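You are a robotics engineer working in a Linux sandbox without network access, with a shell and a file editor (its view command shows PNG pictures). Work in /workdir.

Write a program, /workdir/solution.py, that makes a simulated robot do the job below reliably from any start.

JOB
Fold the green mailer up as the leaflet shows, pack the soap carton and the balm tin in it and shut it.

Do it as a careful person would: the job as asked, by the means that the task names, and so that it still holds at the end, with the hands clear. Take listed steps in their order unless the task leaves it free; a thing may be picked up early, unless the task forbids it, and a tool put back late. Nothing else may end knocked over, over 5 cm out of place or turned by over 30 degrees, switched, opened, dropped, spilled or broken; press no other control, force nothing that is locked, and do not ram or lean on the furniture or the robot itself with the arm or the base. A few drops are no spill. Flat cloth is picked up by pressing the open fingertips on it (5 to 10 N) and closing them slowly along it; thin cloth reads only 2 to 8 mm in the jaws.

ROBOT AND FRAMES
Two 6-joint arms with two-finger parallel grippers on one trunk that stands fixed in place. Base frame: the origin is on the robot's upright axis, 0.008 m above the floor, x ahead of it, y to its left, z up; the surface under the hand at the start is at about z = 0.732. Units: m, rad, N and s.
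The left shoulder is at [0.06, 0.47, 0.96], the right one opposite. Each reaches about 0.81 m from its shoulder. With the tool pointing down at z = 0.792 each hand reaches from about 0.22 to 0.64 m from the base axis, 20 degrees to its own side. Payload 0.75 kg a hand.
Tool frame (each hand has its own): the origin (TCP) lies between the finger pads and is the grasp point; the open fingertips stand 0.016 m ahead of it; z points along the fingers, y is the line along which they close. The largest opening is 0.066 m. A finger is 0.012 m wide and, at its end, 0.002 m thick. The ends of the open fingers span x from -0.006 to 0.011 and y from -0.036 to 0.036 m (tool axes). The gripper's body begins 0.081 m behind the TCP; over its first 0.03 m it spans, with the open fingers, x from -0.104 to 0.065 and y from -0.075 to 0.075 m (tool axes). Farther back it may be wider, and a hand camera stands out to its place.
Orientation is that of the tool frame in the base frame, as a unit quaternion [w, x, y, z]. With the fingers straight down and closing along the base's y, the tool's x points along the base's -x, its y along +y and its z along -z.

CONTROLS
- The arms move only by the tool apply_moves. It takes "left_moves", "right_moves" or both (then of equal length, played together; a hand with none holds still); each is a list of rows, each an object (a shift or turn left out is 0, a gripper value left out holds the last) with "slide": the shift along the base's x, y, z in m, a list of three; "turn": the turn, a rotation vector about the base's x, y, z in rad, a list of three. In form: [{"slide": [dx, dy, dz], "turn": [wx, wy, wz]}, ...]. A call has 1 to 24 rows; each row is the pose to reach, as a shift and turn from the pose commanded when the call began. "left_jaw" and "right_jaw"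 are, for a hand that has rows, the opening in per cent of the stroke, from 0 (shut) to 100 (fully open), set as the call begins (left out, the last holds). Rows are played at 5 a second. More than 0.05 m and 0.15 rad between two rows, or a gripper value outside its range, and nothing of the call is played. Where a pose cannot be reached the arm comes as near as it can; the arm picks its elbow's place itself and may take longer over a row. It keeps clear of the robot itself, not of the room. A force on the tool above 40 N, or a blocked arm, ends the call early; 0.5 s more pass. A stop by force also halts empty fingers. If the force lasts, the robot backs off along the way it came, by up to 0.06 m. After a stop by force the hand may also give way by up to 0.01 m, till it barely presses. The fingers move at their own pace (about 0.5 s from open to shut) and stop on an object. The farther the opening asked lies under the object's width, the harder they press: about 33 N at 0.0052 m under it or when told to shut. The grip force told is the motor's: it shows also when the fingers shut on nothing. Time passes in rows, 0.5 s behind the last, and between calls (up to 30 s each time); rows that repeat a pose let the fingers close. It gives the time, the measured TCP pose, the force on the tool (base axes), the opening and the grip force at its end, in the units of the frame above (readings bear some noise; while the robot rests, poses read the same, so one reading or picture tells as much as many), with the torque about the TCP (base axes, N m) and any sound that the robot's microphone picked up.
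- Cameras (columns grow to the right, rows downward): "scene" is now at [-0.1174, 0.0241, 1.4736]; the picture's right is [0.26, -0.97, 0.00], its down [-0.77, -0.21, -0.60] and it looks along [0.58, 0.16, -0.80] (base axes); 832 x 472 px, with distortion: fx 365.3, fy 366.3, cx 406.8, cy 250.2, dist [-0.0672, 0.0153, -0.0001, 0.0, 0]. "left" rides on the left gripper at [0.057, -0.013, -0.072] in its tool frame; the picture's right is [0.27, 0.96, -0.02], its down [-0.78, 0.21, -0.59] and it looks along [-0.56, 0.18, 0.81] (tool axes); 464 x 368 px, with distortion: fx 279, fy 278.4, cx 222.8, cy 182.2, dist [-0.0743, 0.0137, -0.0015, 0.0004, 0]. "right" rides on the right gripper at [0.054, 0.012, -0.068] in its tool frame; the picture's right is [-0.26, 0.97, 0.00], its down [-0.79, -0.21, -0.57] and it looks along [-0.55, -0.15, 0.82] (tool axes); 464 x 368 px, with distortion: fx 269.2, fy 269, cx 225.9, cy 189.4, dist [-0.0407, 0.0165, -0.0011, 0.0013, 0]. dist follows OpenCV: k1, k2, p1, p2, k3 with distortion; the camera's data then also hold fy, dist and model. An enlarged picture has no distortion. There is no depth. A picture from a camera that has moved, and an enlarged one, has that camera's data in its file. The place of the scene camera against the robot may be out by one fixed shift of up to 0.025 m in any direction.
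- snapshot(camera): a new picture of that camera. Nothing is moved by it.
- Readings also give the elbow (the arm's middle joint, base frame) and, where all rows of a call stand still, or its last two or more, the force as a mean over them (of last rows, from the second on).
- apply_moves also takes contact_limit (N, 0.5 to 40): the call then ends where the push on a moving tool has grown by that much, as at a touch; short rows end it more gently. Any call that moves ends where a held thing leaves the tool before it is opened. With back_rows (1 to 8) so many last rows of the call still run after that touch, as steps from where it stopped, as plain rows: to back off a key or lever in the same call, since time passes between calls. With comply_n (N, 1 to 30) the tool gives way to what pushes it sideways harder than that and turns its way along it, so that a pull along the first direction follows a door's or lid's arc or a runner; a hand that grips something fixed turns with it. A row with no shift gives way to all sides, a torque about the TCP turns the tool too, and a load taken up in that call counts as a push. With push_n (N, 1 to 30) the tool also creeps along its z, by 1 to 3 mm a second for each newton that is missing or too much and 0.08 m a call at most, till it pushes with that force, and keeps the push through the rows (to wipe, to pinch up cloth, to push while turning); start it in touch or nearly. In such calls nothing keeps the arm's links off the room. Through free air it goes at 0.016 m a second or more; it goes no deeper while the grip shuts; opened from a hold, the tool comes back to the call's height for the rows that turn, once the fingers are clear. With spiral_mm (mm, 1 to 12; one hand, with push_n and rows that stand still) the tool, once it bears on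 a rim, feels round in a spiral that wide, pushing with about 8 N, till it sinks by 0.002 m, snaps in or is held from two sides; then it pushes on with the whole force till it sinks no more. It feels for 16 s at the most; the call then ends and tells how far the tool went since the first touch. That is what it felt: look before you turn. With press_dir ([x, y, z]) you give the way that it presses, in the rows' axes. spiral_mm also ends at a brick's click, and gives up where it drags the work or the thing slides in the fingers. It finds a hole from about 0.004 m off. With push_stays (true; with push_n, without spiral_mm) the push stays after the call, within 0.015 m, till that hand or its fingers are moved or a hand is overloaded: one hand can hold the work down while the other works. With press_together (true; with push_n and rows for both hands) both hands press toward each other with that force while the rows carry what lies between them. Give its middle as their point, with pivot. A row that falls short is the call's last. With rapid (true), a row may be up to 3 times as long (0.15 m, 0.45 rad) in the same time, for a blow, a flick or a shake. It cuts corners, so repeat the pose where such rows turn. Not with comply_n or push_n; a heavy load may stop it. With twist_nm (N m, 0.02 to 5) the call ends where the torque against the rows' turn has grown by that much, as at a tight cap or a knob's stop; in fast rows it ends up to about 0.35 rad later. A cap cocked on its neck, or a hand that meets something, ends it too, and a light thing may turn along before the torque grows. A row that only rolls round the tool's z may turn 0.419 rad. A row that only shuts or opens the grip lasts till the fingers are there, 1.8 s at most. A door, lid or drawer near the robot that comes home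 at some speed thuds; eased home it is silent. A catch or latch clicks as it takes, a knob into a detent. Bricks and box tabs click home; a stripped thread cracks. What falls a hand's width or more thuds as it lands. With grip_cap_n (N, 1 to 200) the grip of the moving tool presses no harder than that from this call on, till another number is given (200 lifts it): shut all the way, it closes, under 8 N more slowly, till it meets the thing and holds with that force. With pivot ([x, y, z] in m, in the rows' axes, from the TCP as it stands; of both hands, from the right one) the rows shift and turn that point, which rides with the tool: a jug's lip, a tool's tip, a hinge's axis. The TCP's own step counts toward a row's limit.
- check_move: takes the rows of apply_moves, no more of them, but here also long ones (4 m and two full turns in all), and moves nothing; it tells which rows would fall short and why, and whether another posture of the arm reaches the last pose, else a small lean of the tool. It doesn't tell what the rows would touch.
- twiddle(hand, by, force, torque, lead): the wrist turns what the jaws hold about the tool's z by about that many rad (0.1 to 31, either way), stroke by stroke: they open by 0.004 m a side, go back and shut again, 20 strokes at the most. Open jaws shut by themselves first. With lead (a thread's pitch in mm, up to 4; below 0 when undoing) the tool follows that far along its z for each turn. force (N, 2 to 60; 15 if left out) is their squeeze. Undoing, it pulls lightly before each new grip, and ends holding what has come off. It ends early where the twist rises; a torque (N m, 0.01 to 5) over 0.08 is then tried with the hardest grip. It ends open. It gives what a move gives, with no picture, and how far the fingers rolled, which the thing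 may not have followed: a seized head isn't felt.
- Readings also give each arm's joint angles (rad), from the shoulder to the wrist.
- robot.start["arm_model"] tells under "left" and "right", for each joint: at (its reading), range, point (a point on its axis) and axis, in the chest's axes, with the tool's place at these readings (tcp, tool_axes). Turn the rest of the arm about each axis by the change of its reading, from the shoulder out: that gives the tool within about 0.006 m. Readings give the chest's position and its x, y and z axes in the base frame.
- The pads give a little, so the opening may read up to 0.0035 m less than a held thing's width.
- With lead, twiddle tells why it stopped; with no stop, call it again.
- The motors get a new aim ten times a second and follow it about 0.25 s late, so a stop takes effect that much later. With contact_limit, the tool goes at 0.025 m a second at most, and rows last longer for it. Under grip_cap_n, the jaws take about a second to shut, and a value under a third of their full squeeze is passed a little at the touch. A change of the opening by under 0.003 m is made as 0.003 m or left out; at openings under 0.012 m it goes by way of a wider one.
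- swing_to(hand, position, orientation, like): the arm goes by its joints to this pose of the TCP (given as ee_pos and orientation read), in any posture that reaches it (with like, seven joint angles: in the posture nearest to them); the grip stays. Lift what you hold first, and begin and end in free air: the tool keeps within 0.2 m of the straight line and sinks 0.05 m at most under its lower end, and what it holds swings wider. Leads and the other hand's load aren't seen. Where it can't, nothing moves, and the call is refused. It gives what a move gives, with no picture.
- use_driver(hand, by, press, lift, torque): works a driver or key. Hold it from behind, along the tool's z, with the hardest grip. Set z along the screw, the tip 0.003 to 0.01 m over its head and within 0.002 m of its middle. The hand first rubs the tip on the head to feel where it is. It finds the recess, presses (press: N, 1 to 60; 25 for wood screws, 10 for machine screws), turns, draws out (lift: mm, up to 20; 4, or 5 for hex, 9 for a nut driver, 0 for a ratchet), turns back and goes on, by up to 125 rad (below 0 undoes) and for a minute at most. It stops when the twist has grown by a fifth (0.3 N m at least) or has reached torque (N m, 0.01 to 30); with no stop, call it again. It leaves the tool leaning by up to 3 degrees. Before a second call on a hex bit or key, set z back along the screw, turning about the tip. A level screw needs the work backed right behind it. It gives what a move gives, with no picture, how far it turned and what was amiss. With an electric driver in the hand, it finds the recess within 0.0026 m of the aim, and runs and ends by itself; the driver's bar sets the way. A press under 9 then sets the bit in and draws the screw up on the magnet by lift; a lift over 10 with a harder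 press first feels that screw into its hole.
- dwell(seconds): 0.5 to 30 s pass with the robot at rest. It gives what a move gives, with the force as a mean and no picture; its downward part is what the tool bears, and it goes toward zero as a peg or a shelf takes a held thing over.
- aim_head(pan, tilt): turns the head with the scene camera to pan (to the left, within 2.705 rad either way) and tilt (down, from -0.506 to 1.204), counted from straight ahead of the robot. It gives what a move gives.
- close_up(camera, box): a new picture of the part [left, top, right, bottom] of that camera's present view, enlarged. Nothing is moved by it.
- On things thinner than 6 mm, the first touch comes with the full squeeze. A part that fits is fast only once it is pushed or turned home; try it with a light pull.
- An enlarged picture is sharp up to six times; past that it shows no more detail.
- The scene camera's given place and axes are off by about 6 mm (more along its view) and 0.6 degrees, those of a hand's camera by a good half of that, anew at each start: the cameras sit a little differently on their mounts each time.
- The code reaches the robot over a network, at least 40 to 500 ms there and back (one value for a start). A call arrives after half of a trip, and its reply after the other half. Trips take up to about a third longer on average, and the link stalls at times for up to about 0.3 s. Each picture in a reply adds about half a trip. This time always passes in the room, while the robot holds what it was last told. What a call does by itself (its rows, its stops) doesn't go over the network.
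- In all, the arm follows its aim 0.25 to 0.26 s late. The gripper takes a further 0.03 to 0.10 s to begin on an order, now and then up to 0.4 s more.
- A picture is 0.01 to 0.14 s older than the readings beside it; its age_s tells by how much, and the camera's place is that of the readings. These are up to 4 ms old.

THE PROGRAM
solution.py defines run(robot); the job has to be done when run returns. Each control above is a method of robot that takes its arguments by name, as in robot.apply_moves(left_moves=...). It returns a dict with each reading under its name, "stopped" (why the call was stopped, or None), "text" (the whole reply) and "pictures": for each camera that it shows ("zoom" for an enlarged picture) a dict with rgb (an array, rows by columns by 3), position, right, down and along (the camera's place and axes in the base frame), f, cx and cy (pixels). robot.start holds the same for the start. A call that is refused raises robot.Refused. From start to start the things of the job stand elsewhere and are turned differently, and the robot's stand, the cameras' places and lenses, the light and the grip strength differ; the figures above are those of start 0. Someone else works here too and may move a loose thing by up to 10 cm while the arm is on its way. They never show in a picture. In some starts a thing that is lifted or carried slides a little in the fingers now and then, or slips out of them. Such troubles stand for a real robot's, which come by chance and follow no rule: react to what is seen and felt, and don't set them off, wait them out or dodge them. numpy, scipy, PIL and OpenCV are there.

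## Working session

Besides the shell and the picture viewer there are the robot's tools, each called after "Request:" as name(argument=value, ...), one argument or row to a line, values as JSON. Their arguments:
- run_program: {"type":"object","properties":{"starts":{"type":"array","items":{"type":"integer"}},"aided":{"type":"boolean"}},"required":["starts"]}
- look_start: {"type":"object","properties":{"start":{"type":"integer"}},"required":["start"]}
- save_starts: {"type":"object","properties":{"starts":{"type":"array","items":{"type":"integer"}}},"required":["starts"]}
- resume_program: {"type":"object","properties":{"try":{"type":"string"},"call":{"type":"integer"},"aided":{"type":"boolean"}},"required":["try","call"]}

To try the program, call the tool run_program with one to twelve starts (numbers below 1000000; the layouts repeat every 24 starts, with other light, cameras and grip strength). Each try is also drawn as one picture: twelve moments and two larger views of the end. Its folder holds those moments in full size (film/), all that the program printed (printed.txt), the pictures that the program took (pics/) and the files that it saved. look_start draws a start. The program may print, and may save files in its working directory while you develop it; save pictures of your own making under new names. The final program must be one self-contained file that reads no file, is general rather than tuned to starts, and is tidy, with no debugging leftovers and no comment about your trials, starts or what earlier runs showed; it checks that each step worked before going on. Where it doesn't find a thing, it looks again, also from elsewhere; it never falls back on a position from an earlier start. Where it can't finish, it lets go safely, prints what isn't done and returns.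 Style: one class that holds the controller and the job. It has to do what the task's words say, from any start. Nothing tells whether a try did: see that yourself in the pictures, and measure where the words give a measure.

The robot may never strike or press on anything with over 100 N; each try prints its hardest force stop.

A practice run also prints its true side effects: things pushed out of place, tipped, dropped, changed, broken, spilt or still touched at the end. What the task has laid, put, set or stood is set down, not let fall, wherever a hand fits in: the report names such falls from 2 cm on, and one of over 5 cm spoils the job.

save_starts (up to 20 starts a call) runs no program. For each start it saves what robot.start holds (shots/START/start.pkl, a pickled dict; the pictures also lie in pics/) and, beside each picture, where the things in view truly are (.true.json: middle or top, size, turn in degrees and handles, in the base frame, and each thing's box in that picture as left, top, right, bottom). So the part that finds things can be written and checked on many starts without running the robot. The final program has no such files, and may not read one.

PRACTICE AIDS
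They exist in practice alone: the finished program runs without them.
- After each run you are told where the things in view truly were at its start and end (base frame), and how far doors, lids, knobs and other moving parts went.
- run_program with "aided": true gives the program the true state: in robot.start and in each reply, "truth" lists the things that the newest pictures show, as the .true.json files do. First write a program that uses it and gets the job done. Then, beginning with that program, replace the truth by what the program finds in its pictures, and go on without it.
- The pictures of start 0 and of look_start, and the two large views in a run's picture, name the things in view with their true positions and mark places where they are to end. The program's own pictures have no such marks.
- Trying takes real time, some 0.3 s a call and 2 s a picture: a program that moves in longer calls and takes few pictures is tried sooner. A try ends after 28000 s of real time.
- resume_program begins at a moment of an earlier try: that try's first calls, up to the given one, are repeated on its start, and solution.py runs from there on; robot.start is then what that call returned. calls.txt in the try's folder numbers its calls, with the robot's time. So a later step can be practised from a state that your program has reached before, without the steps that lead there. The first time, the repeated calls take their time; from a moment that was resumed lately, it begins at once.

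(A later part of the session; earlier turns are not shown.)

```bash
cd /workdir; cat src/c_job.py
```

```text
    def turned(self, hand, point, axis, degrees, press=0):
        """The way on which the hand turns about an axis through a point of the mailer's frame."""
        p, R, _ = self.goal[hand]
        point, axis = self.world(point), self.box_axes() @ axis
        turns = [rot(axis * rad(angle)) for angle in np.linspace(0, degrees, int(abs(degrees) / 10) + 2)[1:]]
        return [(point + turn @ (p - point), turn @ R, -press * Z) for turn in turns]

    def span(self, hand, point):
        """The level way, in the mailer's axes, from the hand's shoulder to a point."""
        return (point - self.local(SHOULDER[hand])) * [1, 1, 0]

    def jaws(self, hand, width, squeeze=200):
        self.go(hand, *[self.goal[hand]] * 4, jaws=width, grip_cap_n=squeeze)

    def relax(self, hand):
        self.go(hand, (*self.true_pose(hand), 0 * Z), speed=40)

    def withdraw(self, hand, back, up=10):
        """Draws the fingers back along themselves, then lifts the hand."""
        shift = -back * self.goal[hand][1][:, 2] @ self.box_axes()
        self.go(hand, self.shifted(hand, 3 * Z), self.shifted(hand, shift), self.shifted(hand, shift + up * Z))

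    def park(self, hand):
        self.let_go(hand)
        self.swing(hand, (np.array([330., 110 - 370 * SIDE[hand], 980]), DOWNWARD, 0 * Z))

    # Holds

    def take(self, hand, name, grip, clear, width=50):
        """Shuts the fingers on a panel; grip() gives the pose, and the fingers are free so far back from it."""
        if self.holds.get(hand, [None])[0] == name:
            return
        self.let_go(hand)
        self.swing(hand, behind(grip(), clear + 35), jaws=width)
        self.look(hand)
        self.settle(hand, behind(grip(), clear))
        self.holds[hand] = name, clear, .7 * width
        self.go(hand, grip(), speed=60)
        self.jaws(hand, 0)
        require(self.opening(hand) > EMPTY, f'the fingers missed the {name}')
        require(self.lag(hand) < 10, f'the fingers are caught at the {name}')

    def let_go(self, hand):
        if hand in self.holds:
            _, clear, width = self.holds.pop(hand)
            if width:
                self.jaws(hand, width)
            self.withdraw(hand, clear + 35)

    def brace(self, hand, point, slope):
        """Holds the mailer down with shut fingertips."""
        self.let_go(hand)
        axes = toward(-SIDE[hand] * X, -Z, slope), -SIDE[hand] * Y
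        self.swing(hand, behind(self.at(point + 70 * Z, *axes), 40), jaws=0)
        self.settle(hand, self.at(point + 15 * Z, *axes))
        self.holds[hand] = 'brace', 35, 0
        self.go(hand, self.at(point, *axes), self.at(point, *axes, force=-12 * Z), speed=40)

    def drag(self, hand, point, shift):
        """Presses the fingertips on a point and slides what lies there, then takes the hand away."""
        def pose(point, press=0):
            span = self.span(hand, point)
            lean = np.interp(np.linalg.norm(span), (450, 650), (0, 30))
            return self.at(point, toward(-Z, unit(span), lean), np.cross(Z, span), force=-press * Z)
        self.swing(hand, pose(point + 70 * Z), jaws=12)
        self.settle(hand, pose(point + 10 * Z), speed=80)
        self.go(hand, pose(point, 8), speed=30)
        self.go(hand, pose(point + shift / 2, 8), pose(point + shift, 8), speed=60)
        self.withdraw(hand, 0, 60)
        self.park(hand)

    def carry(self, x, y, turn):
        """Slides the held mailer over the table."""
        held = {hand: (self.local(self.goal[hand][0]), self.box_axes().T @ self.goal[hand][1]) for hand in self.holds}
        ways = {hand: [] for hand in held}
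        for self.state[POSE] in np.linspace(self.state[POSE], [x, y, self.state[2], turn], 6):
            for hand, (p, R) in held.items():
                ways[hand].append((self.world(p), self.box_axes() @ R, 0 * Z))
        self.move(ways, speed=60)
        require(min(map(self.opening, held)) > EMPTY, 'the mailer slipped from the fingers')

    def tipped(self, side, degrees):
        """The way on which the hand on the other side raises this side of the mailer."""
        return self.turned(OTHER[side], -93 * SIDE[side] * X, -SIDE[side] * Y, degrees, 5 * (degrees < 0))

    def take_wall(self, hand, wall, x=40, slope=50, least=80):
        """Grips the front or back wall by its rim, from the hand's own side, and stands it upright."""
        s, out = SIDE[hand], OUTWARD[wall]

        def grip():
            up = toward(out, Z, max(self.fold(wall), least))
            return self.at(FOOT[wall] + s * x * X + 39 * up, toward(-s * X, -up, slope), s * np.cross(X, up))
        self.take(hand, wall + ' wall', grip, 45, 50 if wall == 'front' else 60)
        self.expect({wall: max(self.fold(wall), least)})
        self.bend_wall(hand, wall, 90)

    def bend_wall(self, hand, wall, angle, press=2):
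        self.go(hand, *self.turned(hand, FOOT[wall], np.cross(OUTWARD[wall], Z), angle - self.fold(wall), press), speed=70)
        self.expect({wall: angle})

    def crease_wall(self, hand, wall, angle):
        """Holds the gripped wall so far past upright that it springs back to upright."""
        self.bend_wall(hand, wall, angle)
        self.robot.dwell(seconds=20)
        self.bend_wall(hand, wall, 90)
        require(self.opening(hand) > EMPTY, f'the {wall} wall slipped from the fingers')

    # Flaps that lie flat

    def flap_pose(self, crease, out, tilt, height=0, press=0, gap=STROKE, closing=1):
        """The pose with one fingertip on a point and the other farther out, tipped over by tilt."""
        return self.at(crease + (3 + height) * Z, toward(-Z, out, tilt), closing * out, -closing * gap / 2, -press * Z)

    def lift_flap(self, name, crease, out, width, angle, closing=1):
        """Lifts a flat flap: one finger presses on its crease, the other on its edge, and the hand tips over."""
        def pose(*args, **kwargs):
            return self.flap_pose(crease + place * out, out, *args, closing=closing, **kwargs)
        hand, place = 'left', -3
        self.let_go(hand)
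        self.swing(hand, pose(0, 90), jaws=STROKE)
        for _ in range(8):
            self.look(hand)
            rest = self.fold(name)
            if rest > angle:
                return
            place = max(-3, width * np.cos(rad(rest)) + 4 - STROKE)
            self.settle(hand, pose(-2, 70), pose(-2, 10), speed=80)
            self.go(hand, pose(-2), pose(-2, press=9), speed=30)
            crease = crease + np.clip(self.true_pose(hand)[0] - self.goal[hand][0], -3, 3) * Z
            gap = width * np.cos(rad(rest)) - place
            self.go(hand, *[pose(-2, press=9, gap=gap)] * 3, jaws=gap - 20, grip_cap_n=7)
            gap = self.opening(hand)
            try:
                self.go(hand, *[pose(tilt, press=9, gap=gap) for tilt in np.linspace(10, 47, 4)], speed=45)
                self.robot.dwell(seconds=5)
            finally:
                self.expect({name: rest + 15}, 15)
                self.go(hand, pose(47, 2, gap=gap))
                self.go(hand, *[pose(47, 8, gap=gap)] * 4, jaws=min(STROKE, gap + 20))
                self.go(hand, pose(37, 40), pose(0, 70), jaws=STROKE)
        raise RuntimeError(f'the {name} flap would not come up')

    def seize_flap(self, name, crease, out, width):
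        """Lifts a flap and shuts the fingers on it, which stands it upright."""
        hand, pose = 'left', partial(self.flap_pose, crease - 3 * out, out, 0)
        self.lift_flap(name, crease, out, width, 45)
        self.settle(hand, pose(70), pose(10), speed=80)
        self.holds[hand] = name, 40, 50
        self.go(hand, pose(), pose(press=10), speed=30)
        for gap in (54, 42, 32, 22, 12, 0):
            self.go(hand, *[pose(press=10, gap=gap)] * 3, jaws=gap, grip_cap_n=8)
        require(EMPTY < self.opening(hand) < 10, f'the fingers did not get the {name} flap')
        self.jaws(hand, 0)
        self.expect({name: 90})

    # The steps of the job

    def calibrate(self):
        """Finds the mailer, and learns from views of it how far cameras and arms are out."""
        self.seek_mailer(176)
        for hand in SIDE:
            self.fit_fingers(hand, self.robot.start['pictures'][hand])
            self.look(hand, 40)
        for hand in SIDE:
            span = self.span(hand, 60 * Y)
            out = unit(span)
            point = 60 * Y - span + out * np.clip(span @ out - 90, 300, 540)
            for height, turn, lean in ((160, 0, 0), (140, 35, 25), (140, -35, -25)):
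                across = np.cross(Z, rot(Z * rad(turn)) @ out)
                self.swing(hand, self.at(point + height * Z, toward(toward(-Z, out, 10), across, lean), across), jaws=STROKE)
                self.look(hand, 40)
            self.park(hand)

    def fetch(self):
        """Drags the mailer till its far end is in reach; dragged off its middle, it turns too."""
        def way(point):
            return self.local([*NEAR[:2], self.state[2]] + rot(Z * rad(NEAR[2])) @ point) - point
        middle = 50 * Y + 3 * Z
        for _ in range(4):
            if np.linalg.norm(self.span('left', 260 * Y)) < 565:
                return
            lever = np.clip(rad(NEAR[2] - self.state[3]) * 150 ** 2 / np.linalg.norm(way(middle)), -95, 95)
            point = middle + lever * np.cross(unit(way(middle)), Z)
            self.drag('left', point, way(point))
            self.state[3] = (self.state[3] + NEAR[2]) / 2
            self.seek_mailer(48)
        raise RuntimeError('the mailer is still out of reach')

    def lift_back(self):
        """Swings the lid over by its tuck, which brings the back wall up far enough to be gripped."""
        self.seize_flap('tuck', 229.5 * Y, Y, 56.5)
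        self.carry(*NEAR)
        self.look()
        self.brace('right', np.array([108, -5, 3.]), 42)
        self.go('left', *[self.at(FOOT['back'] + 172 * toward(Y, Z, angle), toward(-Z, Y, max(0, angle - 40) * .3), Y)
                          for angle in [*range(5, 121, 5), 120, 120, *range(115, 54, -5)]], speed=100)
        self.let_go('right')
        self.carry(395, 235, -95)
        self.let_go('left')
        self.expect({'back': 48, 'lid': 8, 'tuck': 30})
        self.look()
        require(self.fold('back') > 30, 'the back wall did not come up')

    def fold_front(self):
        self.brace('right', np.array([150, 0, 3.]), 55)
        self.lift_flap('front', np.array([-25, -56.5, 0]), -Y, 63.5, 48, -1)
        self.take_wall('left', 'front', 25, 90, 68)
        self.let_go('right')
        self.crease_wall('left', 'front', 142)

    def fold_back(self):
        self.take_wall('left', 'front')
        self.carry(358, 225, -112)
        self.take_wall('right', 'back', 115, 55, 52)
        self.park('left')
        self.carry(378, 228, -110)
        self.crease_wall('right', 'back', 138)
        self.carry(*WORKPLACE['left'])
        self.let_go('right')
        self.expect({'front': 86, 'back': 86})
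        self.look()
        require(self.fold('back') > 70, 'the back wall does not stay up')

    def sweep(self, hand, name, hinge, lever, slope, skew=0):
        """Sweeps an ear or a wing round with shut fingertips, so far past square that it springs back to square."""
        side = SIDE[hand] * X

        def pose(angle, radius):
            point, axes = self.panel(PANELS[name][0], PANELS[name][1] + hinge * Y)
            point += radius * toward(side, axes[:, 2], angle) + 4 * toward(side, axes[:, 2], angle - 90)
            ahead = toward(-side, Y, np.interp(angle, (30, 100), (0, skew)))
            return self.at(point, toward(ahead, -Z, slope), np.cross(Z, ahead))
        self.let_go(hand)
        self.swing(hand, behind(pose(-32, 45), 70), jaws=0)
        self.look()
        self.settle(hand, behind(pose(-32, 45), 35))
        self.expect({name: 80}, 30)
        arc = [pose(angle, np.interp(angle, (0, 45, 90, 153), (40, lever, lever, 40))) for angle in np.linspace(0, 153, 11)]
        self.go(hand, pose(-32, 45), *arc, speed=50)
        self.robot.dwell(seconds=8)
        self.go(hand, *arc[:3:-1], pose(35, 80), behind(pose(35, 90), 50), speed=70)
        self.look()
        require(self.fold(name) > 62, f'the {name} does not stay folded')

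    def hold_for(self, hand):
        """The other hand holds the mailer by its front wall, well within this one's reach."""
        self.take_wall(OTHER[hand], 'front')
        if np.abs(self.state[[0, 1, 3]] - WORKPLACE[hand]) @ [1, 1, 3] > 25:
            self.park(hand)
            self.go(OTHER[hand], *self.tipped(hand, 10), speed=50)
            self.carry(*WORKPLACE[hand])
            self.go(OTHER[hand], *self.tipped(hand, -10), speed=50)

    def fold_ear(self, hand, wall):
        self.hold_for(hand)
        self.sweep(hand, f'{hand} {wall} ear', 88 * OUTWARD[wall][1], 43, 51, 38 if wall == 'back' else -5)

    def side_pose(self, hand, out, up, slope=90, gap=0, press=0):
        """The pose for work on a side wall, with the upper or inner fingertip so far out and up; it leans away from the lid."""
        pointing = toward(toward(-SIDE[hand] * X, -Z, slope), Y, np.interp(slope, (55, 90), (0, 22)))
        return self.at(np.array([SIDE[hand] * out, 0, up]), pointing, np.cross(Y, pointing), SIDE[hand] * gap / 2, -press * Z)

    def take_side(self, hand):
        self.take(hand, 'side wall', lambda: self.side_pose(hand, 90, 36), 50, 40)

    def lift_side(self, hand):
        """The other hand tips the mailer, so that this one gets under the side flap and creases it."""
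        pose = partial(self.side_pose, hand, slope=32)
        self.let_go(hand)
        self.swing(hand, pose(255, 90), jaws=0)
        self.go(OTHER[hand], *self.tipped(hand, 24), speed=50)
        self.settle(hand, pose(235, 62), pose(152, 56), speed=80)
        down = self.tipped(hand, -24)
        self.move({OTHER[hand]: down, hand: [pose(out, 54) for out in np.linspace(142, 120, len(down))]}, speed=50)
        self.go(hand, pose(99, 56), speed=50)
        self.robot.dwell(seconds=10)
        self.go(hand, pose(160, 54), pose(255, 90))
        self.expect({hand + ' outer': 48}, 15)
        self.look()
        require(self.fold(hand + ' outer') > 25, f'the {hand} side flap did not come up')

    def roll_side(self, hand):
        """Stands a side wall up, rolls its inner half over the ears and locks it."""
        pose = partial(self.side_pose, hand)
        self.let_go(hand)
        self.swing(hand, pose(235, 85, 32), jaws=0)
        self.look(hand)
        self.settle(hand, pose(170, 58, 32), pose(150, 66, 32), speed=60)
        self.go(hand, pose(138, 80, 36, 52), pose(120, 82, 42, 52), jaws=52, speed=60)
        self.holds[hand] = 'side wall', 70, 30
        way = (95, 84, 48), (63, 90, 54), (48, 70, 70), (50, 52, 90), (57, 32, 90)
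        self.go(hand, *[pose(*step, 52) for step in way], speed=45)
        self.expect({hand + ' outer': 52, hand + ' top': 50, hand + ' inner': 58}, 15)
        self.clicks = 0
        for gap, height in ((52, 20), (42, 14), (28, 14), (15, 14)):
            self.go(hand, *[pose(90, height)] * 3, jaws=gap, grip_cap_n=200)
        self.lock_side(hand)

    def lock_side(self, hand):
        """Strokes down the doubled wall with a light pinch till its tabs click into their slots."""
        pose = partial(self.side_pose, hand, 90)
        for squeeze in (8, 13, 6, 15, 10):
            self.go(hand, *[pose(15)] * 3, pose(28), jaws=15, speed=30, grip_cap_n=200)
            self.jaws(hand, 0, squeeze)
            self.go(hand, pose(20, press=8), pose(10, press=5 + 1.3 * squeeze), speed=20)
            self.relax(hand)
            if self.clicks > 1:
                break
        require(self.clicks, f'the tabs of the {hand} side did not click home')
        self.expect({f'{hand} {part}': angle for part, angle in LOCKED.items()}, 0)
        self.expect({'front': 89, 'back': 89}, 0)

    def take_lid(self, hand):
        def grip():
            point, axes = self.panel('lid', [SIDE[hand] * 68, 202, 0])
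            return self.at(point, toward(-SIDE[hand] * X, -axes[:, 1], 13), SIDE[hand] * axes[:, 2])
        self.take(hand, 'lid', grip, 70, 44)

    def lean_lid(self, hand, angle):
        self.go(hand, *self.turned(hand, LID_HINGE, X, angle - self.fold('lid')), speed=70)
        self.expect({'lid': angle})

    def open_lid(self, hand):
        """Creases the lid backward, out of the hands' way."""
        if self.fold('lid') > -15:
            self.take_lid(hand)
            self.lean_lid(hand, -48)
            self.robot.dwell(seconds=10)
            self.lean_lid(hand, -28)

    def fold_right_side(self):
        def ear():
            return self.at(self.panel('left back ear', [-113, 95, 0])[0], toward(-Z, Y, self.fold('back') - 65), X)
        if self.fold('right outer') <= 25:
            self.hold_for('right')
            self.lift_side('right')
        self.park('right')
        self.take_wall('left', 'front')
        self.carry(335, 115, -88)
        self.take('left', 'back ear', ear, 40, 40)
        self.bend_wall('left', 'back', 88, 6)
        self.open_lid('right')
        self.roll_side('right')

    def fold_left_side(self):
        self.park('left')
        self.take_side('right')
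        self.look()
        self.carry(395, 115, -100)
        if self.fold('left outer') <= 25:
            self.lift_side('left')
        self.roll_side('left')
```

```bash
cd /workdir; cat src/d_job.py; cat src/z_dev.py
```

```text
    def clear_tray(self):
        """Turns the open box to where the right hand reaches into it."""
        self.take_side('left')
        self.park('right')
        self.carry(350, 100, -47)
        self.park('left')

    def spot(self, name, view, middle, reach):
        """How surely a view shows an item about a point at its height, where its top is, and its turns."""
        pic, (eye, axes) = view[0], view[1](self.state)
        y, x = np.mgrid[-reach:reach + 1, -reach:reach + 1]
        score, (u, v), turns = match_label(sample(smooth(pic), project(pic, (middle + np.dstack([x, y, 0 * x]) - eye) @ axes)), name)
        return score, middle + [u - reach, v - reach, 0], turns

    def find_item(self, name):
        """Looks for an item with the scene camera, and failing that with the hand's from several places."""
        middle = np.array([430, -120, self.state[2] + 27])
        score, top, turns = self.spot(name, self.close_up(middle + [*product((-220, 220), (-340, 340), [0])], 0), middle, 360)
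        for place in sorted(product((200, 330, 460), (-360, -220, -80), middle[2:]), key=lambda place: np.linalg.norm(place - top)):
            if score < .45:
                self.swing('right', (place + 200 * Z, DOWNWARD, 0 * Z), jaws=STROKE)
                score, top, turns = self.spot(name, self.picture('right'), place + 100 * X, 170)
        require(score >= .45, f'the {name} is not to be seen')
        return top, turns

    def item_pose(self, point, ahead):
        return self.at(point + 3 * ahead, toward(-Z, ahead, 24), np.cross(ahead, Z))

    def item_grip(self, top, turns):
        """The grip on an item that best keeps the joints from their ends and the hand off the box and the trunk."""
        def merit(pose):
            hull, q = HULL_POINTS @ pose[1].T + pose[0], self.posture('right', *pose[:2])
            trunk = np.maximum(hull[:, 0] - DECK[0], hull[:, 2] - DECK[1]).min()
            return min(40, 150 * slack(q), trunk, 10 + self.room('right', [pose])[0]) - 2 * np.abs(q - self.joints['right']).max()
        return max((self.item_pose(self.local(top - 16 * Z), toward(X, Y, turn - self.state[3])) for turn in turns), key=merit)

    def inspect(self, name, top, grip):
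        """Looks at an item with the hand's camera, from behind a grip on it."""
        self.swing('right', (grip[0] + grip[1] @ [20, 0, -95], *grip[1:]), jaws=STROKE)
        score, top, turns = self.spot(name, self.picture('right'), top, 130)
        require(score > .4, f'the {name} is not where it should be')
        return top, turns

    def is_packed(self, top):
        return (np.abs(self.local(top)[:2]) < [75, 45]).all()

    def pack(self, name):
        hand = 'right'
        self.look()
        top, turns = self.find_item(name)
        for _ in range(5):
            if self.is_packed(top):
                return self.park(hand)
            grip = self.item_grip(top, turns)
            if slack(self.posture(hand, *grip[:2])) < 0:
                self.drag(hand, self.local(top), -50 * unit(self.span(hand, self.local(top))))
                top, turns = self.find_item(name)
                continue
            aim, (top, turns) = top, self.inspect(name, top, grip)
            if np.linalg.norm(top - aim) < 15:
                self.put_in(name, self.item_grip(top, turns))
                top, turns = self.inspect(name, self.world(BERTH[name] + 22 * Z), self.item_pose(BERTH[name] + 5 * Z, Y))
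        raise RuntimeError(f'the {name} is not in the box')

    def put_in(self, name, grip):
        hand = 'right'
        self.settle(hand, behind(grip, 30), speed=80)
        self.holds[hand] = name, 55, STROKE
        self.go(hand, grip, speed=50)
        require(self.lag(hand) < 10, f'the fingers stand on the {name}')
        self.jaws(hand, 0)
        width = self.opening(hand)
        require(36 < width < 58, f'the fingers missed the {name}')
        try:
            self.go(hand, self.shifted(hand, 12 * Z), self.shifted(hand, 80 * Z), speed=70)
            require(self.opening(hand) > width - 8, f'the {name} did not come up')
            self.swing(hand, self.item_pose(BERTH[name] - 8 * Y + 90 * Z, Y))
            self.settle(hand, self.item_pose(BERTH[name] + 40 * Z, Y), speed=60)
            require(self.opening(hand) > width - 8, f'the {name} slipped from the fingers')
            self.go(hand, self.item_pose(BERTH[name] + 5 * Z, Y), speed=40)
            require(self.lag(hand) < 14, f'the {name} is caught on the box')
        except RuntimeError:
            if self.opening(hand) > 15:
                self.withdraw(hand, 0, 70)
                self.swing(hand, behind(grip, 40))
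                self.go(hand, grip, speed=40)
            raise
        self.holds[hand] = name, 55, width + 7
        self.let_go(hand)

    def tuck_grip(self, hand, x, along, angle=None):
        """The pose that holds the tuck from the hand's own side, as it is or folded to an angle."""
        folds, s = self.state.copy(), SIDE[hand]
        if angle is not None:
            folds[CREASE['tuck']] = angle
        point, axes = self.panel('tuck', [s * x, 229.5 + along, 0], folds)
        return self.at(point, -s * X, -s * axes[:, 2])

    def take_tuck(self, hand, x=62, along=42):
        self.take(hand, 'tuck', lambda: self.tuck_grip(hand, x, along), 75, 28)

    def fold_tuck(self):
        if abs(self.state[3] + 88) > 10:
            self.take_side('left')
            self.carry(350, 120, -88)
        self.take_lid('left')
        self.lean_lid('left', -8)
        self.take_tuck('right', 55, 36)
        self.go('right', *[self.tuck_grip('right', 55, 36, angle) for angle in np.linspace(self.fold('tuck'), 145, 14)])
        self.robot.dwell(seconds=10)
        self.go('right', *[self.tuck_grip('right', 55, 36, angle) for angle in np.linspace(145, 85, 6)])
        self.expect({'tuck': 85, 'right wing': -10})
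        require(self.opening('right') > EMPTY, 'the tuck slipped from the fingers')

    def fold_wing(self, hand):
        self.take_tuck(OTHER[hand])
        self.sweep(hand, hand + ' wing', 178, 50, 22)

    def shut(self):
        """Cups the lid's edge, pinches the tuck in so that it passes the front wall, and presses the lid home."""
        def pose(lid, below, tilt, gap=STROKE, off=1.5, press=0):
            pointing = toward(-Z, Y, tilt)
            point = LID_HINGE + (109.9 - below) * toward(Z, -Y, lid) + off * toward(Y, Z, lid)
            return self.at(point, pointing, np.cross(X, pointing), gap / 2, -press * Z)
        hand = 'left'
        if self.fold('lid') < 0:
            self.take_tuck(hand)
            self.park('right')
            self.lean_lid(hand, 35)
            self.robot.dwell(seconds=10)
            self.lean_lid(hand, 15)
        self.let_go(hand)
        self.withdraw(hand, 0, 60)
        self.look()
        lid = min(self.fold('lid'), 46)
        tilt = np.interp(lid, (10, 46), (-25, -2))
        self.swing(hand, behind(pose(lid, 14, tilt, off=8), 60), jaws=STROKE)
        self.settle(hand, behind(pose(lid, 14, tilt, off=8), 25))
        self.go(hand, pose(lid, 14, tilt, off=6), speed=40)
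        for angle, below, tilt in ((18, 22, -22), (32, 32, -14), (46, 42, -2)):
            if angle >= lid:
                self.settle(hand, pose(angle, below, tilt), speed=40)
        for gap, tilt in ((58, 2), (50, 6)):
            self.go(hand, *[pose(47, 42, tilt, gap)] * 2, jaws=gap)
        self.settle(hand, pose(57, 42, 14, 50), speed=40)
        self.go(hand, pose(70, 42, 22, 50), speed=40)
        self.go(hand, pose(73, 42, 10), pose(75, 42, 0), jaws=STROKE)
        self.go(hand, pose(82, 42, -5), pose(90, 42, -10), pose(90, 42, -10, press=12), speed=40)
        self.robot.dwell(seconds=15)
        self.go(hand, pose(90, 42, -10, off=10), pose(90, 42, -10, off=80))
        self.check_lid(hand)

    def check_lid(self, hand):
        """Looks at the box from its side, where a lid that has sprung up stands out."""
        self.swing(hand, self.at(np.array([-170, -25, 155.]), toward(X, -Z, 68), Y))
        self.expect({'lid': 80}, 20)
        self.expect({'tuck': 88, 'left wing': 90, 'right wing': 90}, 1)
        self.doubt[POSE] = 10, 10, 0, 2
        self.scan_mailer(self.picture(hand))
        self.doubt[:] = 0
        self.park(hand)
        require(self.fold('lid') > 84, 'the lid does not stay shut')

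    def recover(self):
        """Frees the hands, takes them out of the way and finds the mailer anew."""
        for hand in SIDE:
            self.relax(hand)
            self.holds.setdefault(hand, ('nothing', 10, 0))
        for hand in reversed(list(self.holds)):
            self.let_go(hand)
        for hand in SIDE:
            self.park(hand)
        try:
            self.look()
        except RuntimeError:
            self.seek_mailer(64)

    def attempt(self, step, *args):
        """Does a step, beginning it afresh when something goes wrong; tells whether it got done."""
        for tries_left in range(4, -1, -1):
            try:
                if tries_left < 4:
                    self.recover()
                if tries_left:
                    step(*args)
                    return True
            except (RuntimeError, self.robot.Refused) as trouble:
                print('Trouble:', trouble)
        return False

    def steps(self):
        return [('find the mailer', self.calibrate),
                ('draw the mailer near', self.fetch),
                ('lift the back wall', self.lift_back),
                ('stand the front wall up', self.fold_front),
                ('stand the back wall up', self.fold_back),
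                *[(f'fold the {hand} {wall} ear', self.fold_ear, hand, wall) for hand in SIDE for wall in ('back', 'front')],
                ('lock the right side', self.fold_right_side),
                ('lock the left side', self.fold_left_side),
                ('turn the box for packing', self.clear_tray),
                *[(f'pack the {name}', self.pack, name) for name in BERTH],
                ('fold the tuck', self.fold_tuck),
                *[(f'fold the {hand} wing', self.fold_wing, hand) for hand in SIDE],
                ('shut the lid', self.shut)]

    def work(self):
        steps = self.steps()
        while steps and self.attempt(*steps[0][1:]):
            del steps[0]
        print('Not done: ' + ', '.join(step[0] for step in steps) if steps else 'The mailer is folded, packed and shut.')


import pickle, base64, zlib, traceback
SHORT = {'left': 'L', 'right': 'R', 'front': 'f', 'back': 'b', 'wall': '', 'ear': 'E', 'outer': 'o', 'inner': 'i', 'top': 't', 'lid': 'lid', 'wing': 'W', 'tuck': 'tuck', 'flap': ''}
short = lambda n: ''.join(SHORT[w] for w in n.replace('lid wing', 'wing').split())
KEEP = 'state cov goal command joints drift trim'.split()


class Spy:
    def __init__(s, robot):
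        s.r = robot; s.n = 0; s.T = {}; s.now = {}; s.start = robot.start; s.Refused = robot.Refused; s.note(robot.start)

    def note(s, r):
        if r.get('truth'): s.now = {}
        for t in r.get('truth', []):
            s.T[t['name']] = t
            if 'now' in t and 'mailer' in t['name']: s.now[short(t['name'][13:])] = t['now']

    def __getattr__(s, name):
        def f(**k):
            try: r = getattr(s.r, name)(**k)
            except s.Refused as e: s.say('!refused', name, k.get('hand'), str(e)[:150]); raise
            s.n += 1; s.note(r)
            if r.get('stopped'): s.say('#stop', name, r['stopped'][:260])
            return r
        return f


class Dev(MailerPacker):
    clicks = 0

    def __init__(s, robot):
        spy = Spy(robot); s.log = open('log.txt', 'w'); s.rec = []; spy.say = s.P; s.robot = spy
        if SAVED:
            s.__dict__.update(pickle.loads(zlib.decompress(base64.b64decode(SAVED)))); s.robot = spy; spy.n = s.calls
        else:
            super().__init__(spy)

    def P(s, *a): s.log.write(' '.join(map(str, (s.robot.n, *a))) + '\n'); s.log.flush()

    def mark(s, name):
        s.calls = s.robot.n; d = {k: v for k, v in s.__dict__.items() if k not in ('robot', 'log', 'rec')}
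        d['scene'] = dict(s.scene, rgb=s.scene['rgb'] * 0); d['reading'] = dict(s.reading, pictures={}, truth=[], arm_model=0)
        open(f'mark_{name}.txt', 'w').write(base64.b64encode(zlib.compress(pickle.dumps(d))).decode()); s.P('=====', name)

    def truth(s):
        m = s.robot.T.get('green mailer')
        if not m: return ''
        return 'M%d,%d,%d,t%d ' % (m['centre'][0] * 1000, m['centre'][1] * 1000, m['yaw'], m['tilt']) + ' '.join(f'{k}={v:.0f}' for k, v in sorted(s.robot.now.items()) if abs(v) >= 3 and not (k[0] in 'LR' and k[1] != 'W' and s.fold({'L': 'left', 'R': 'right'}[k[0]] + ' inner') > 98))

    def move(s, ways, **k):
        try: super().move(ways, **k)
        finally:
            f = lambda v: ','.join('%d' % round(x) for x in v); t = ''
            for h in ways:
                p, R = s.true_pose(h); c, C, _ = s.goal[h]; a = s.local(p + R @ FINGERTIP)
                t += f"{h[0]} {f(a)} e{f(a - s.local(c + C @ FINGERTIP))} F{f(s.reading[h + '_contact_force'] @ s.box_axes())} w{s.opening(h):.1f} g{s.reading[h + '_grasp_force']:.0f} "
            extra = ['!' + l[:170] for l in s.reading['text'].split('\n') if 'held thing left' not in l and any(w in l for w in ('sound', 'stopped', 'short', 'heard', 'click', 'reach'))]
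            who = [f.name for f in traceback.extract_stack()[::-1] if f.name not in ('move', 'go', 'settle')][0]
            s.P(who, t + s.truth(), *extra)
            if s.tight[0] < .03: s.P('!tight', who, s.tight[1], round(s.tight[0], 2))
            s.tight = 9, ''

    def update(s, *a):
        s.fits = super().update(*a); return s.fits

    def fit_mailer(s, view, reaches):
        tips = lambda: np.array([s.local(p + R @ FINGERTIP) for p, R in map(s.true_pose, SIDE)])
        t0 = tips(); ok = super().fit_mailer(view, reaches); frames = panel_frames(s.state[POSE], s.state[FOLDS]); pic, place, parts = view
        eye, axes = place(s.state); im = pic['rgb'][..., ::-1].copy()
        for uv in rim_in_view(pic, frames, eye, axes)[1]: cv2.circle(im, tuple(np.int32(uv + .5)), 1, (0, 0, 255), -1)
        for uv in find_edges(pic, frames, eye, axes, 3)[1]: cv2.circle(im, tuple(np.int32(uv + .5)), 1, (255, 0, 0), -1)
        cv2.imwrite(f'fit_{s.robot.n:03d}.jpg', im)
        head = ('fit' if ok else '!NOFIT') + f' {s.fits.sum()}/{len(s.fits)}'
        if len(parts) > 6: s.P('hand' + head, (tips() - t0)[int(parts[0] > 30)].round(1)); return ok
        s.rec.append(dict(n=s.robot.n, pic=dict(pic, rgb=cv2.imencode('.jpg', pic['rgb'])[1]), eye=eye, axes=axes, after=s.state.copy(), now=dict(s.robot.now), before=getattr(s, 'pre', None)))
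        m = s.robot.T.get('green mailer'); off = ''
        if m: off = 'off %.0f,%.0f,%.0f,%.0f t%d' % (*(np.r_[np.array(m['centre']) * 1000 - 1.5 * Z, m['yaw']] - s.state[POSE]), m['tilt'])
        now = s.robot.now
        s.P(head, '%.0f,%.0f,%.0f,%.0f' % tuple(s.state[POSE]), off,
            ' '.join(f'{short(n)}={s.fold(n):.0f}' + (f'(#{now[short(n)]:.0f})' if abs(now.get(short(n), s.fold(n)) - s.fold(n)) > 6 else '') for n in CREASE if max(abs(s.fold(n)), abs(now.get(short(n), 0))) >= 4 and (CREASE[n] in s.loose or s.fold(n) == 0)))
        return ok

    def scan_mailer(s, view):
        s.pre = s.state.copy(), s.doubt.copy(); super().scan_mailer(view)
        if len(view[2]) > 6:
            pic = view[0]; im = pic['rgb'][..., ::-1].copy()
            for uv in rim_in_view(pic, panel_frames(s.state[POSE], s.state[FOLDS]), *view[1](s.state))[1]: cv2.circle(im, tuple(np.int32(uv + .5)), 1, (0, 0, 255), -1)
            cv2.imwrite(f'side_{s.robot.n:03d}.jpg', im); s.P('side', s.state[POSE].round(), 'lid', s.fold('lid'), s.truth())

    def lock_side(s, hand):
        s.mark('pinch_' + hand); super().lock_side(hand)

    def peek(s):
        s.close_up(np.array([s.world(np.array(p)) for p in ((-170, -80, 0), (170, -80, 0), (-170, 80, 150), (170, 80, 150))]), 5)

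    def attempt(s, step, *a):
        ok = super().attempt(step, *a)
        if ok: s.mark('_'.join([step.__name__, *a]).replace(' ', '_'))
        return ok

    def steps(s):
        L = super().steps(); names = ['_'.join([t[1].__name__, *t[2:]]).replace(' ', '_') for t in L]
        return L[names.index(FROM) + 1 if FROM else 0:]

    def order(s, hand, p, R, force):
        r = super().order(hand, p, R, force); q = s.joints[hand]
        m = np.minimum(q - JOINT_LOW, JOINT_HIGH - q)
        if m.min() < s.tight[0]: s.tight = m.min(), f'{hand[0]}q{m.argmin()}'
        return r

    tight = 9, ''

    def spot(s, name, view, middle, reach):
        score, top, turns = r = super().spot(name, view, middle, reach); t, m = s.robot.T.get(name), s.robot.T.get('green mailer')
        s.P('spot', name[:4], reach, '%.2f' % score, top[:2].round(), turns[0], 'local', s.local(top)[:2].round(), *([] if not t else ['true', (np.array(t['centre']) * 1000).round(), t['yaw'], t['tilt']]))
        return r


_match = match_label
def match_label(rgb, name):
    global NTOP; NTOP += 1
    if NTOP < 14: cv2.imwrite(f'top_{NTOP:02d}_{name[:4]}.jpg', np.uint8(rgb[..., ::-1]))
    return _match(rgb, name)
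NTOP = 0


def run(robot):
    np.set_printoptions(precision=2, suppress=True, linewidth=200)
    d = Dev(robot); globals()['print'] = lambda *a: d.P('!', *a)
    try: job(d)
    except RuntimeError as e: d.P('!ERR', e)
    except Exception: d.P('!', traceback.format_exc()[-700:])
    finally: pickle.dump(d.rec, open('rec.pkl', 'wb'))
```

```bash
cd /workdir; cat jobs/a1.py; cat rs lg; ./lg 088_34 290 335 230; ls runs | tail -8; sed -n 312,322p runs/088_start25/calls.txt
```

```text
def job(d): d.work()
#!/bin/bash
cd /workdir; n=$(ls runs | tail -1 | cut -c1-3); for d in runs/${1:-$n}_*; do echo "## $d $(grep '=====' $d/log.txt | tail -1)"; grep -E '!|#stop' $d/log.txt | grep -v -E 'left the tool|tight.* 0.0[12]$' | sed -E 's/^([0-9]+) ([a-z_]*)[^!]*!/\1 \2 !/' | cut -c1-150 | head -${2:-14}; done
#!/bin/bash
# lg RUN_startN from to [width]
awk -v a=$2 -v b=$3 '$1>=a && $1<=b' /workdir/runs/${1/_/_start}/log.txt | cut -c1-${4:-170}
290 handfit 153/184 [-0.9 -0.7 -0.4]
291 roll_side l -151,0,66 e-1,0,0 F-1,11,-10 w0.0 g21 M398,108,-97,t0 LbE=85 LfE=94 Lo=50 b=88
292 roll_side l -139,2,64 e-1,2,1 F0,9,-8 w51.6 g0 M398,108,-97,t0 LbE=88 LfE=94 Lo=72 b=88
293 roll_side l -77,2,37 e6,2,5 F3,1,6 w51.6 g0 M398,108,-97,t0 LbE=90 LfE=94 Li=32 Lo=90 Lt=99 b=88 f=88
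294 roll_side l -83,2,25 e7,2,5 F4,2,5 w51.8 g0 M398,108,-97,t0 LbE=90 LfE=93 Li=46 Lo=90 Lt=99 b=88 f=88
295 roll_side l -84,1,18 e6,1,4 F1,2,6 w41.8 g1 M398,108,-97,t0 LbE=90 LfE=93 Li=56 Lo=90 Lt=99 b=88 f=88
296 roll_side l -83,0,18 e7,0,4 F1,-2,4 w28.1 g1 M397,108,-97,t0 LbE=90 LfE=91 Li=62 Lo=90 Lt=98 b=88 f=88
297 roll_side l -86,1,18 e4,1,4 F-1,-3,7 w18.9 g15 M398,108,-97,t0 LbE=90 LfE=90 Li=90 Lo=90 Lt=78 b=88 f=88
297 ===== pinch_left
298 #stop apply_moves stopped in row 6 (left hand): the held thing left the tool; the commanded pose is now the measured one
301 lock_side l -89,2,29 e1,2,1 F3,5,-2 w15.4 g1 M397,109,-97,t0 LbE=90 LfE=90 Li=99 Lo=90 Lt=80 b=89 f=89
301 lock_side l -89,2,29 e1,2,1 F3,5,-2 w15.4 g1 M397,109,-97,t0 LbE=90 LfE=90 Li=99 Lo=90 Lt=80 b=89 f=89
302 jaws l -91,2,29 e-1,2,1 F2,3,0 w8.9 g12 M398,109,-97,t0 LbE=90 LfE=90 Li=99 Lo=90 Lt=81 b=89 f=89
303 lock_side l -90,3,12 e0,3,2 F0,1,19 w9.2 g13 M398,108,-97,t0 LbE=90 LfE=90 Li=98 Lo=90 Lt=82 b=89 f=89
304 relax l -91,4,12 e-1,1,0 F-4,-3,-8 w8.6 g12 M398,108,-98,t0 LbE=90 LfE=90 Li=98 Lo=90 Lt=82 b=89 f=89
305 lock_side l -89,2,28 e1,2,0 F1,2,-10 w14.9 g0 M398,108,-97,t0 LbE=90 LfE=90 Li=97 Lo=90 Lt=82 b=89 f=89
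306 jaws l -91,3,28 e-1,3,0 F1,3,-2 w8.6 g17 M398,108,-97,t0 LbE=90 LfE=90 Li=98 Lo=90 Lt=83 b=89 f=89
307 lock_side l -90,1,9 e0,1,-1 F0,2,18 w9.2 g14 M398,108,-98,t0 LbE=90 LfE=90 Li=95 Lo=90 Lt=86 b=89 f=89
308 relax l -91,2,10 e-1,1,0 F-5,-3,0 w8.6 g12 M399,108,-98,t0 LbE=90 LfE=90 Li=95 Lo=90 Lt=86 b=89 f=89
309 lock_side l -88,2,28 e2,2,0 F2,3,-10 w14.9 g0 M399,108,-98,t1 LbE=90 LfE=90 Li=94 Lo=90 Lt=86 b=89 f=89
310 jaws l -91,2,29 e-1,2,1 F1,4,-3 w8.9 g11 M399,108,-98,t0 LbE=90 LfE=90 Li=94 Lo=90 Lt=86 b=89 f=89
311 lock_side l -90,3,12 e0,3,2 F1,1,16 w9.2 g11 M399,108,-98,t0 LbE=90 LfE=90 Li=94 Lo=90 Lt=86 b=89 f=89
312 relax l -91,3,12 e-1,1,0 F-3,-2,-8 w8.9 g10 M399,108,-98,t0 LbE=90 LfE=90 Li=94 Lo=90 Lt=86 b=89 f=89
313 lock_side l -88,0,27 e2,0,-1 F1,2,-10 w15.1 g0 M399,108,-98,t0 LbE=90 LfE=90 Li=93 Lo=90 Lt=86 b=89 f=89
314 jaws l -91,1,28 e-1,1,0 F3,5,-1 w8.6 g16 M400,108,-98,t0 LbE=90 LfE=90 Li=94 Lo=90 Lt=86 b=89 f=89
315 lock_side l -90,1,11 e0,1,1 F0,2,24 w9.2 g15 M400,108,-98,t0 LbE=90 LfE=90 Li=92 Lo=90 Lt=88 b=89 f=89
316 relax l -91,3,11 e-1,1,0 F-4,-3,-6 w8.6 g13 M401,108,-98,t0 LbE=90 LfE=90 Li=92 Lo=90 Lt=88 b=89 f=89
317 lock_side l -89,2,29 e1,2,1 F1,2,-10 w14.9 g0 M400,108,-98,t0 LbE=90 LfE=90 Li=92 Lo=90 Lt=88 b=89 f=90
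318 jaws l -91,2,29 e-1,2,1 F0,1,-2 w8.9 g16 M400,108,-98,t0 LbE=90 LfE=90 Li=93 Lo=90 Lt=88 b=89 f=90
319 lock_side l -90,-1,7 e0,-1,-3 F1,3,14 w8.9 g9 M400,108,-98,t0 LbE=90 LfE=90 Li=92 Lo=90 Lt=89 b=89 f=90
320 relax l -91,0,8 e-1,1,1 F-7,-6,-2 w8.9 g8 M401,108,-99,t0 LbE=90 LfE=90 Li=92 Lo=90 Lt=89 b=89 f=90
320 ! Trouble: the tabs of the left side did not click home
321 relax l -91,1,8 e0,1,0 F-5,-4,-7 w8.9 g8 M401,108,-99,t0 LbE=90 LfE=90 Li=92 Lo=90 Lt=89 b=89 f=90
322 relax r 92,32,7 e1,2,2 F21,-8,4 w9.2 g7 M403,107,-99,t0 LbE=90 LfE=90 Li=92 Lo=90 Lt=89 b=89 f=90
323 jaws l -90,3,10 e1,3,2 F0,1,-5 w30.0 g0 M403,107,-98,t1 LbE=90 LfE=90 Li=91 Lo=90 Lt=88 b=89 f=90
324 withdraw l -88,-37,118 e3,2,3 F-1,1,-8 w30.0 g0 M403,107,-98,t1 LfE=90 Li=91 Lo=90 Lt=88 b=89 f=90
325 jaws r 91,33,8 e0,2,2 F-3,1,0 w30.0 g0 M403,108,-98,t0 LfE=90 Li=91 Lo=90 Lt=88 b=89 f=90
326 withdraw r 89,-10,107 e1,0,-6 F-2,0,-7 w30.0 g0 M403,108,-98,t0 LbE=90 LfE=90 Li=91 Lo=90 Lt=88 lid=-25
327 swing l -362,-103,235 e1,3,3 F-1,10,1 w30.0 g0 M403,108,-98,t0 Li=91 Lt=88 b=89 f=90 lid=-25 tuck=20
328 swing r 372,-19,231 e0,1,0 F-8,7,0 w30.0 g0 M403,108,-98,t0 LfE=90 Li=91 Lo=90 Lt=88
329 fit 212/241 395,107,733,-98 off 8,1,3,0 t0 lid=-26 tuck=20 LfE=93 LbE=84 Lo=87 Lt=44(#88) Li=62(#91)
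330 swing l -359,-120,233 e1,0,2 F0,1,5 w30.0 g0 M403,108,-98,t0 LfE=90 Li=91 Lo=90 Lt=88
331 swing r 89,-34,115 e-1,-2,0 F16,-4,1 w40.0 g0 M403,108,-98,t0 Li=91 Lt=88 b=89 f=90 lid=-25 tuck=20
332 fit 155/159 395,107,733,-98 off 8,1,3,0 t0 lid=-26 tuck=20 LfE=93 LbE=84 Lo=89 Lt=54(#88) Li=69(#91)
333 handfit 92/92 [-1.5  1.3 -0.3]
334 take r 92,-17,82 e2,2,0 F-2,0,4 w40.0 g0 M403,108,-98,t0 Li=91 Lt=88 b=89 f=90 lid=-25 tuck=20
335 take r 90,0,37 e0,0,1 F14,-4,4 w40.0 g0 M403,108,-98,t0 LfE=90 Li=91 Lt=88 b=89 f=90 lid=-25
087_start48
087_start55
088_start104
088_start25
088_start27
088_start34
088_start48
088_start55
312 710.4 s apply_moves
313 711.7 s apply_moves
314 713.2 s apply_moves
315 714.6 s apply_moves
316 717.2 s apply_moves
317 718.1 s swing_to
318 718.9 s swing_to
319 719.8 s apply_moves
320 721.7 s apply_moves
321 723.5 s apply_moves
322 725.0 s apply_moves
```

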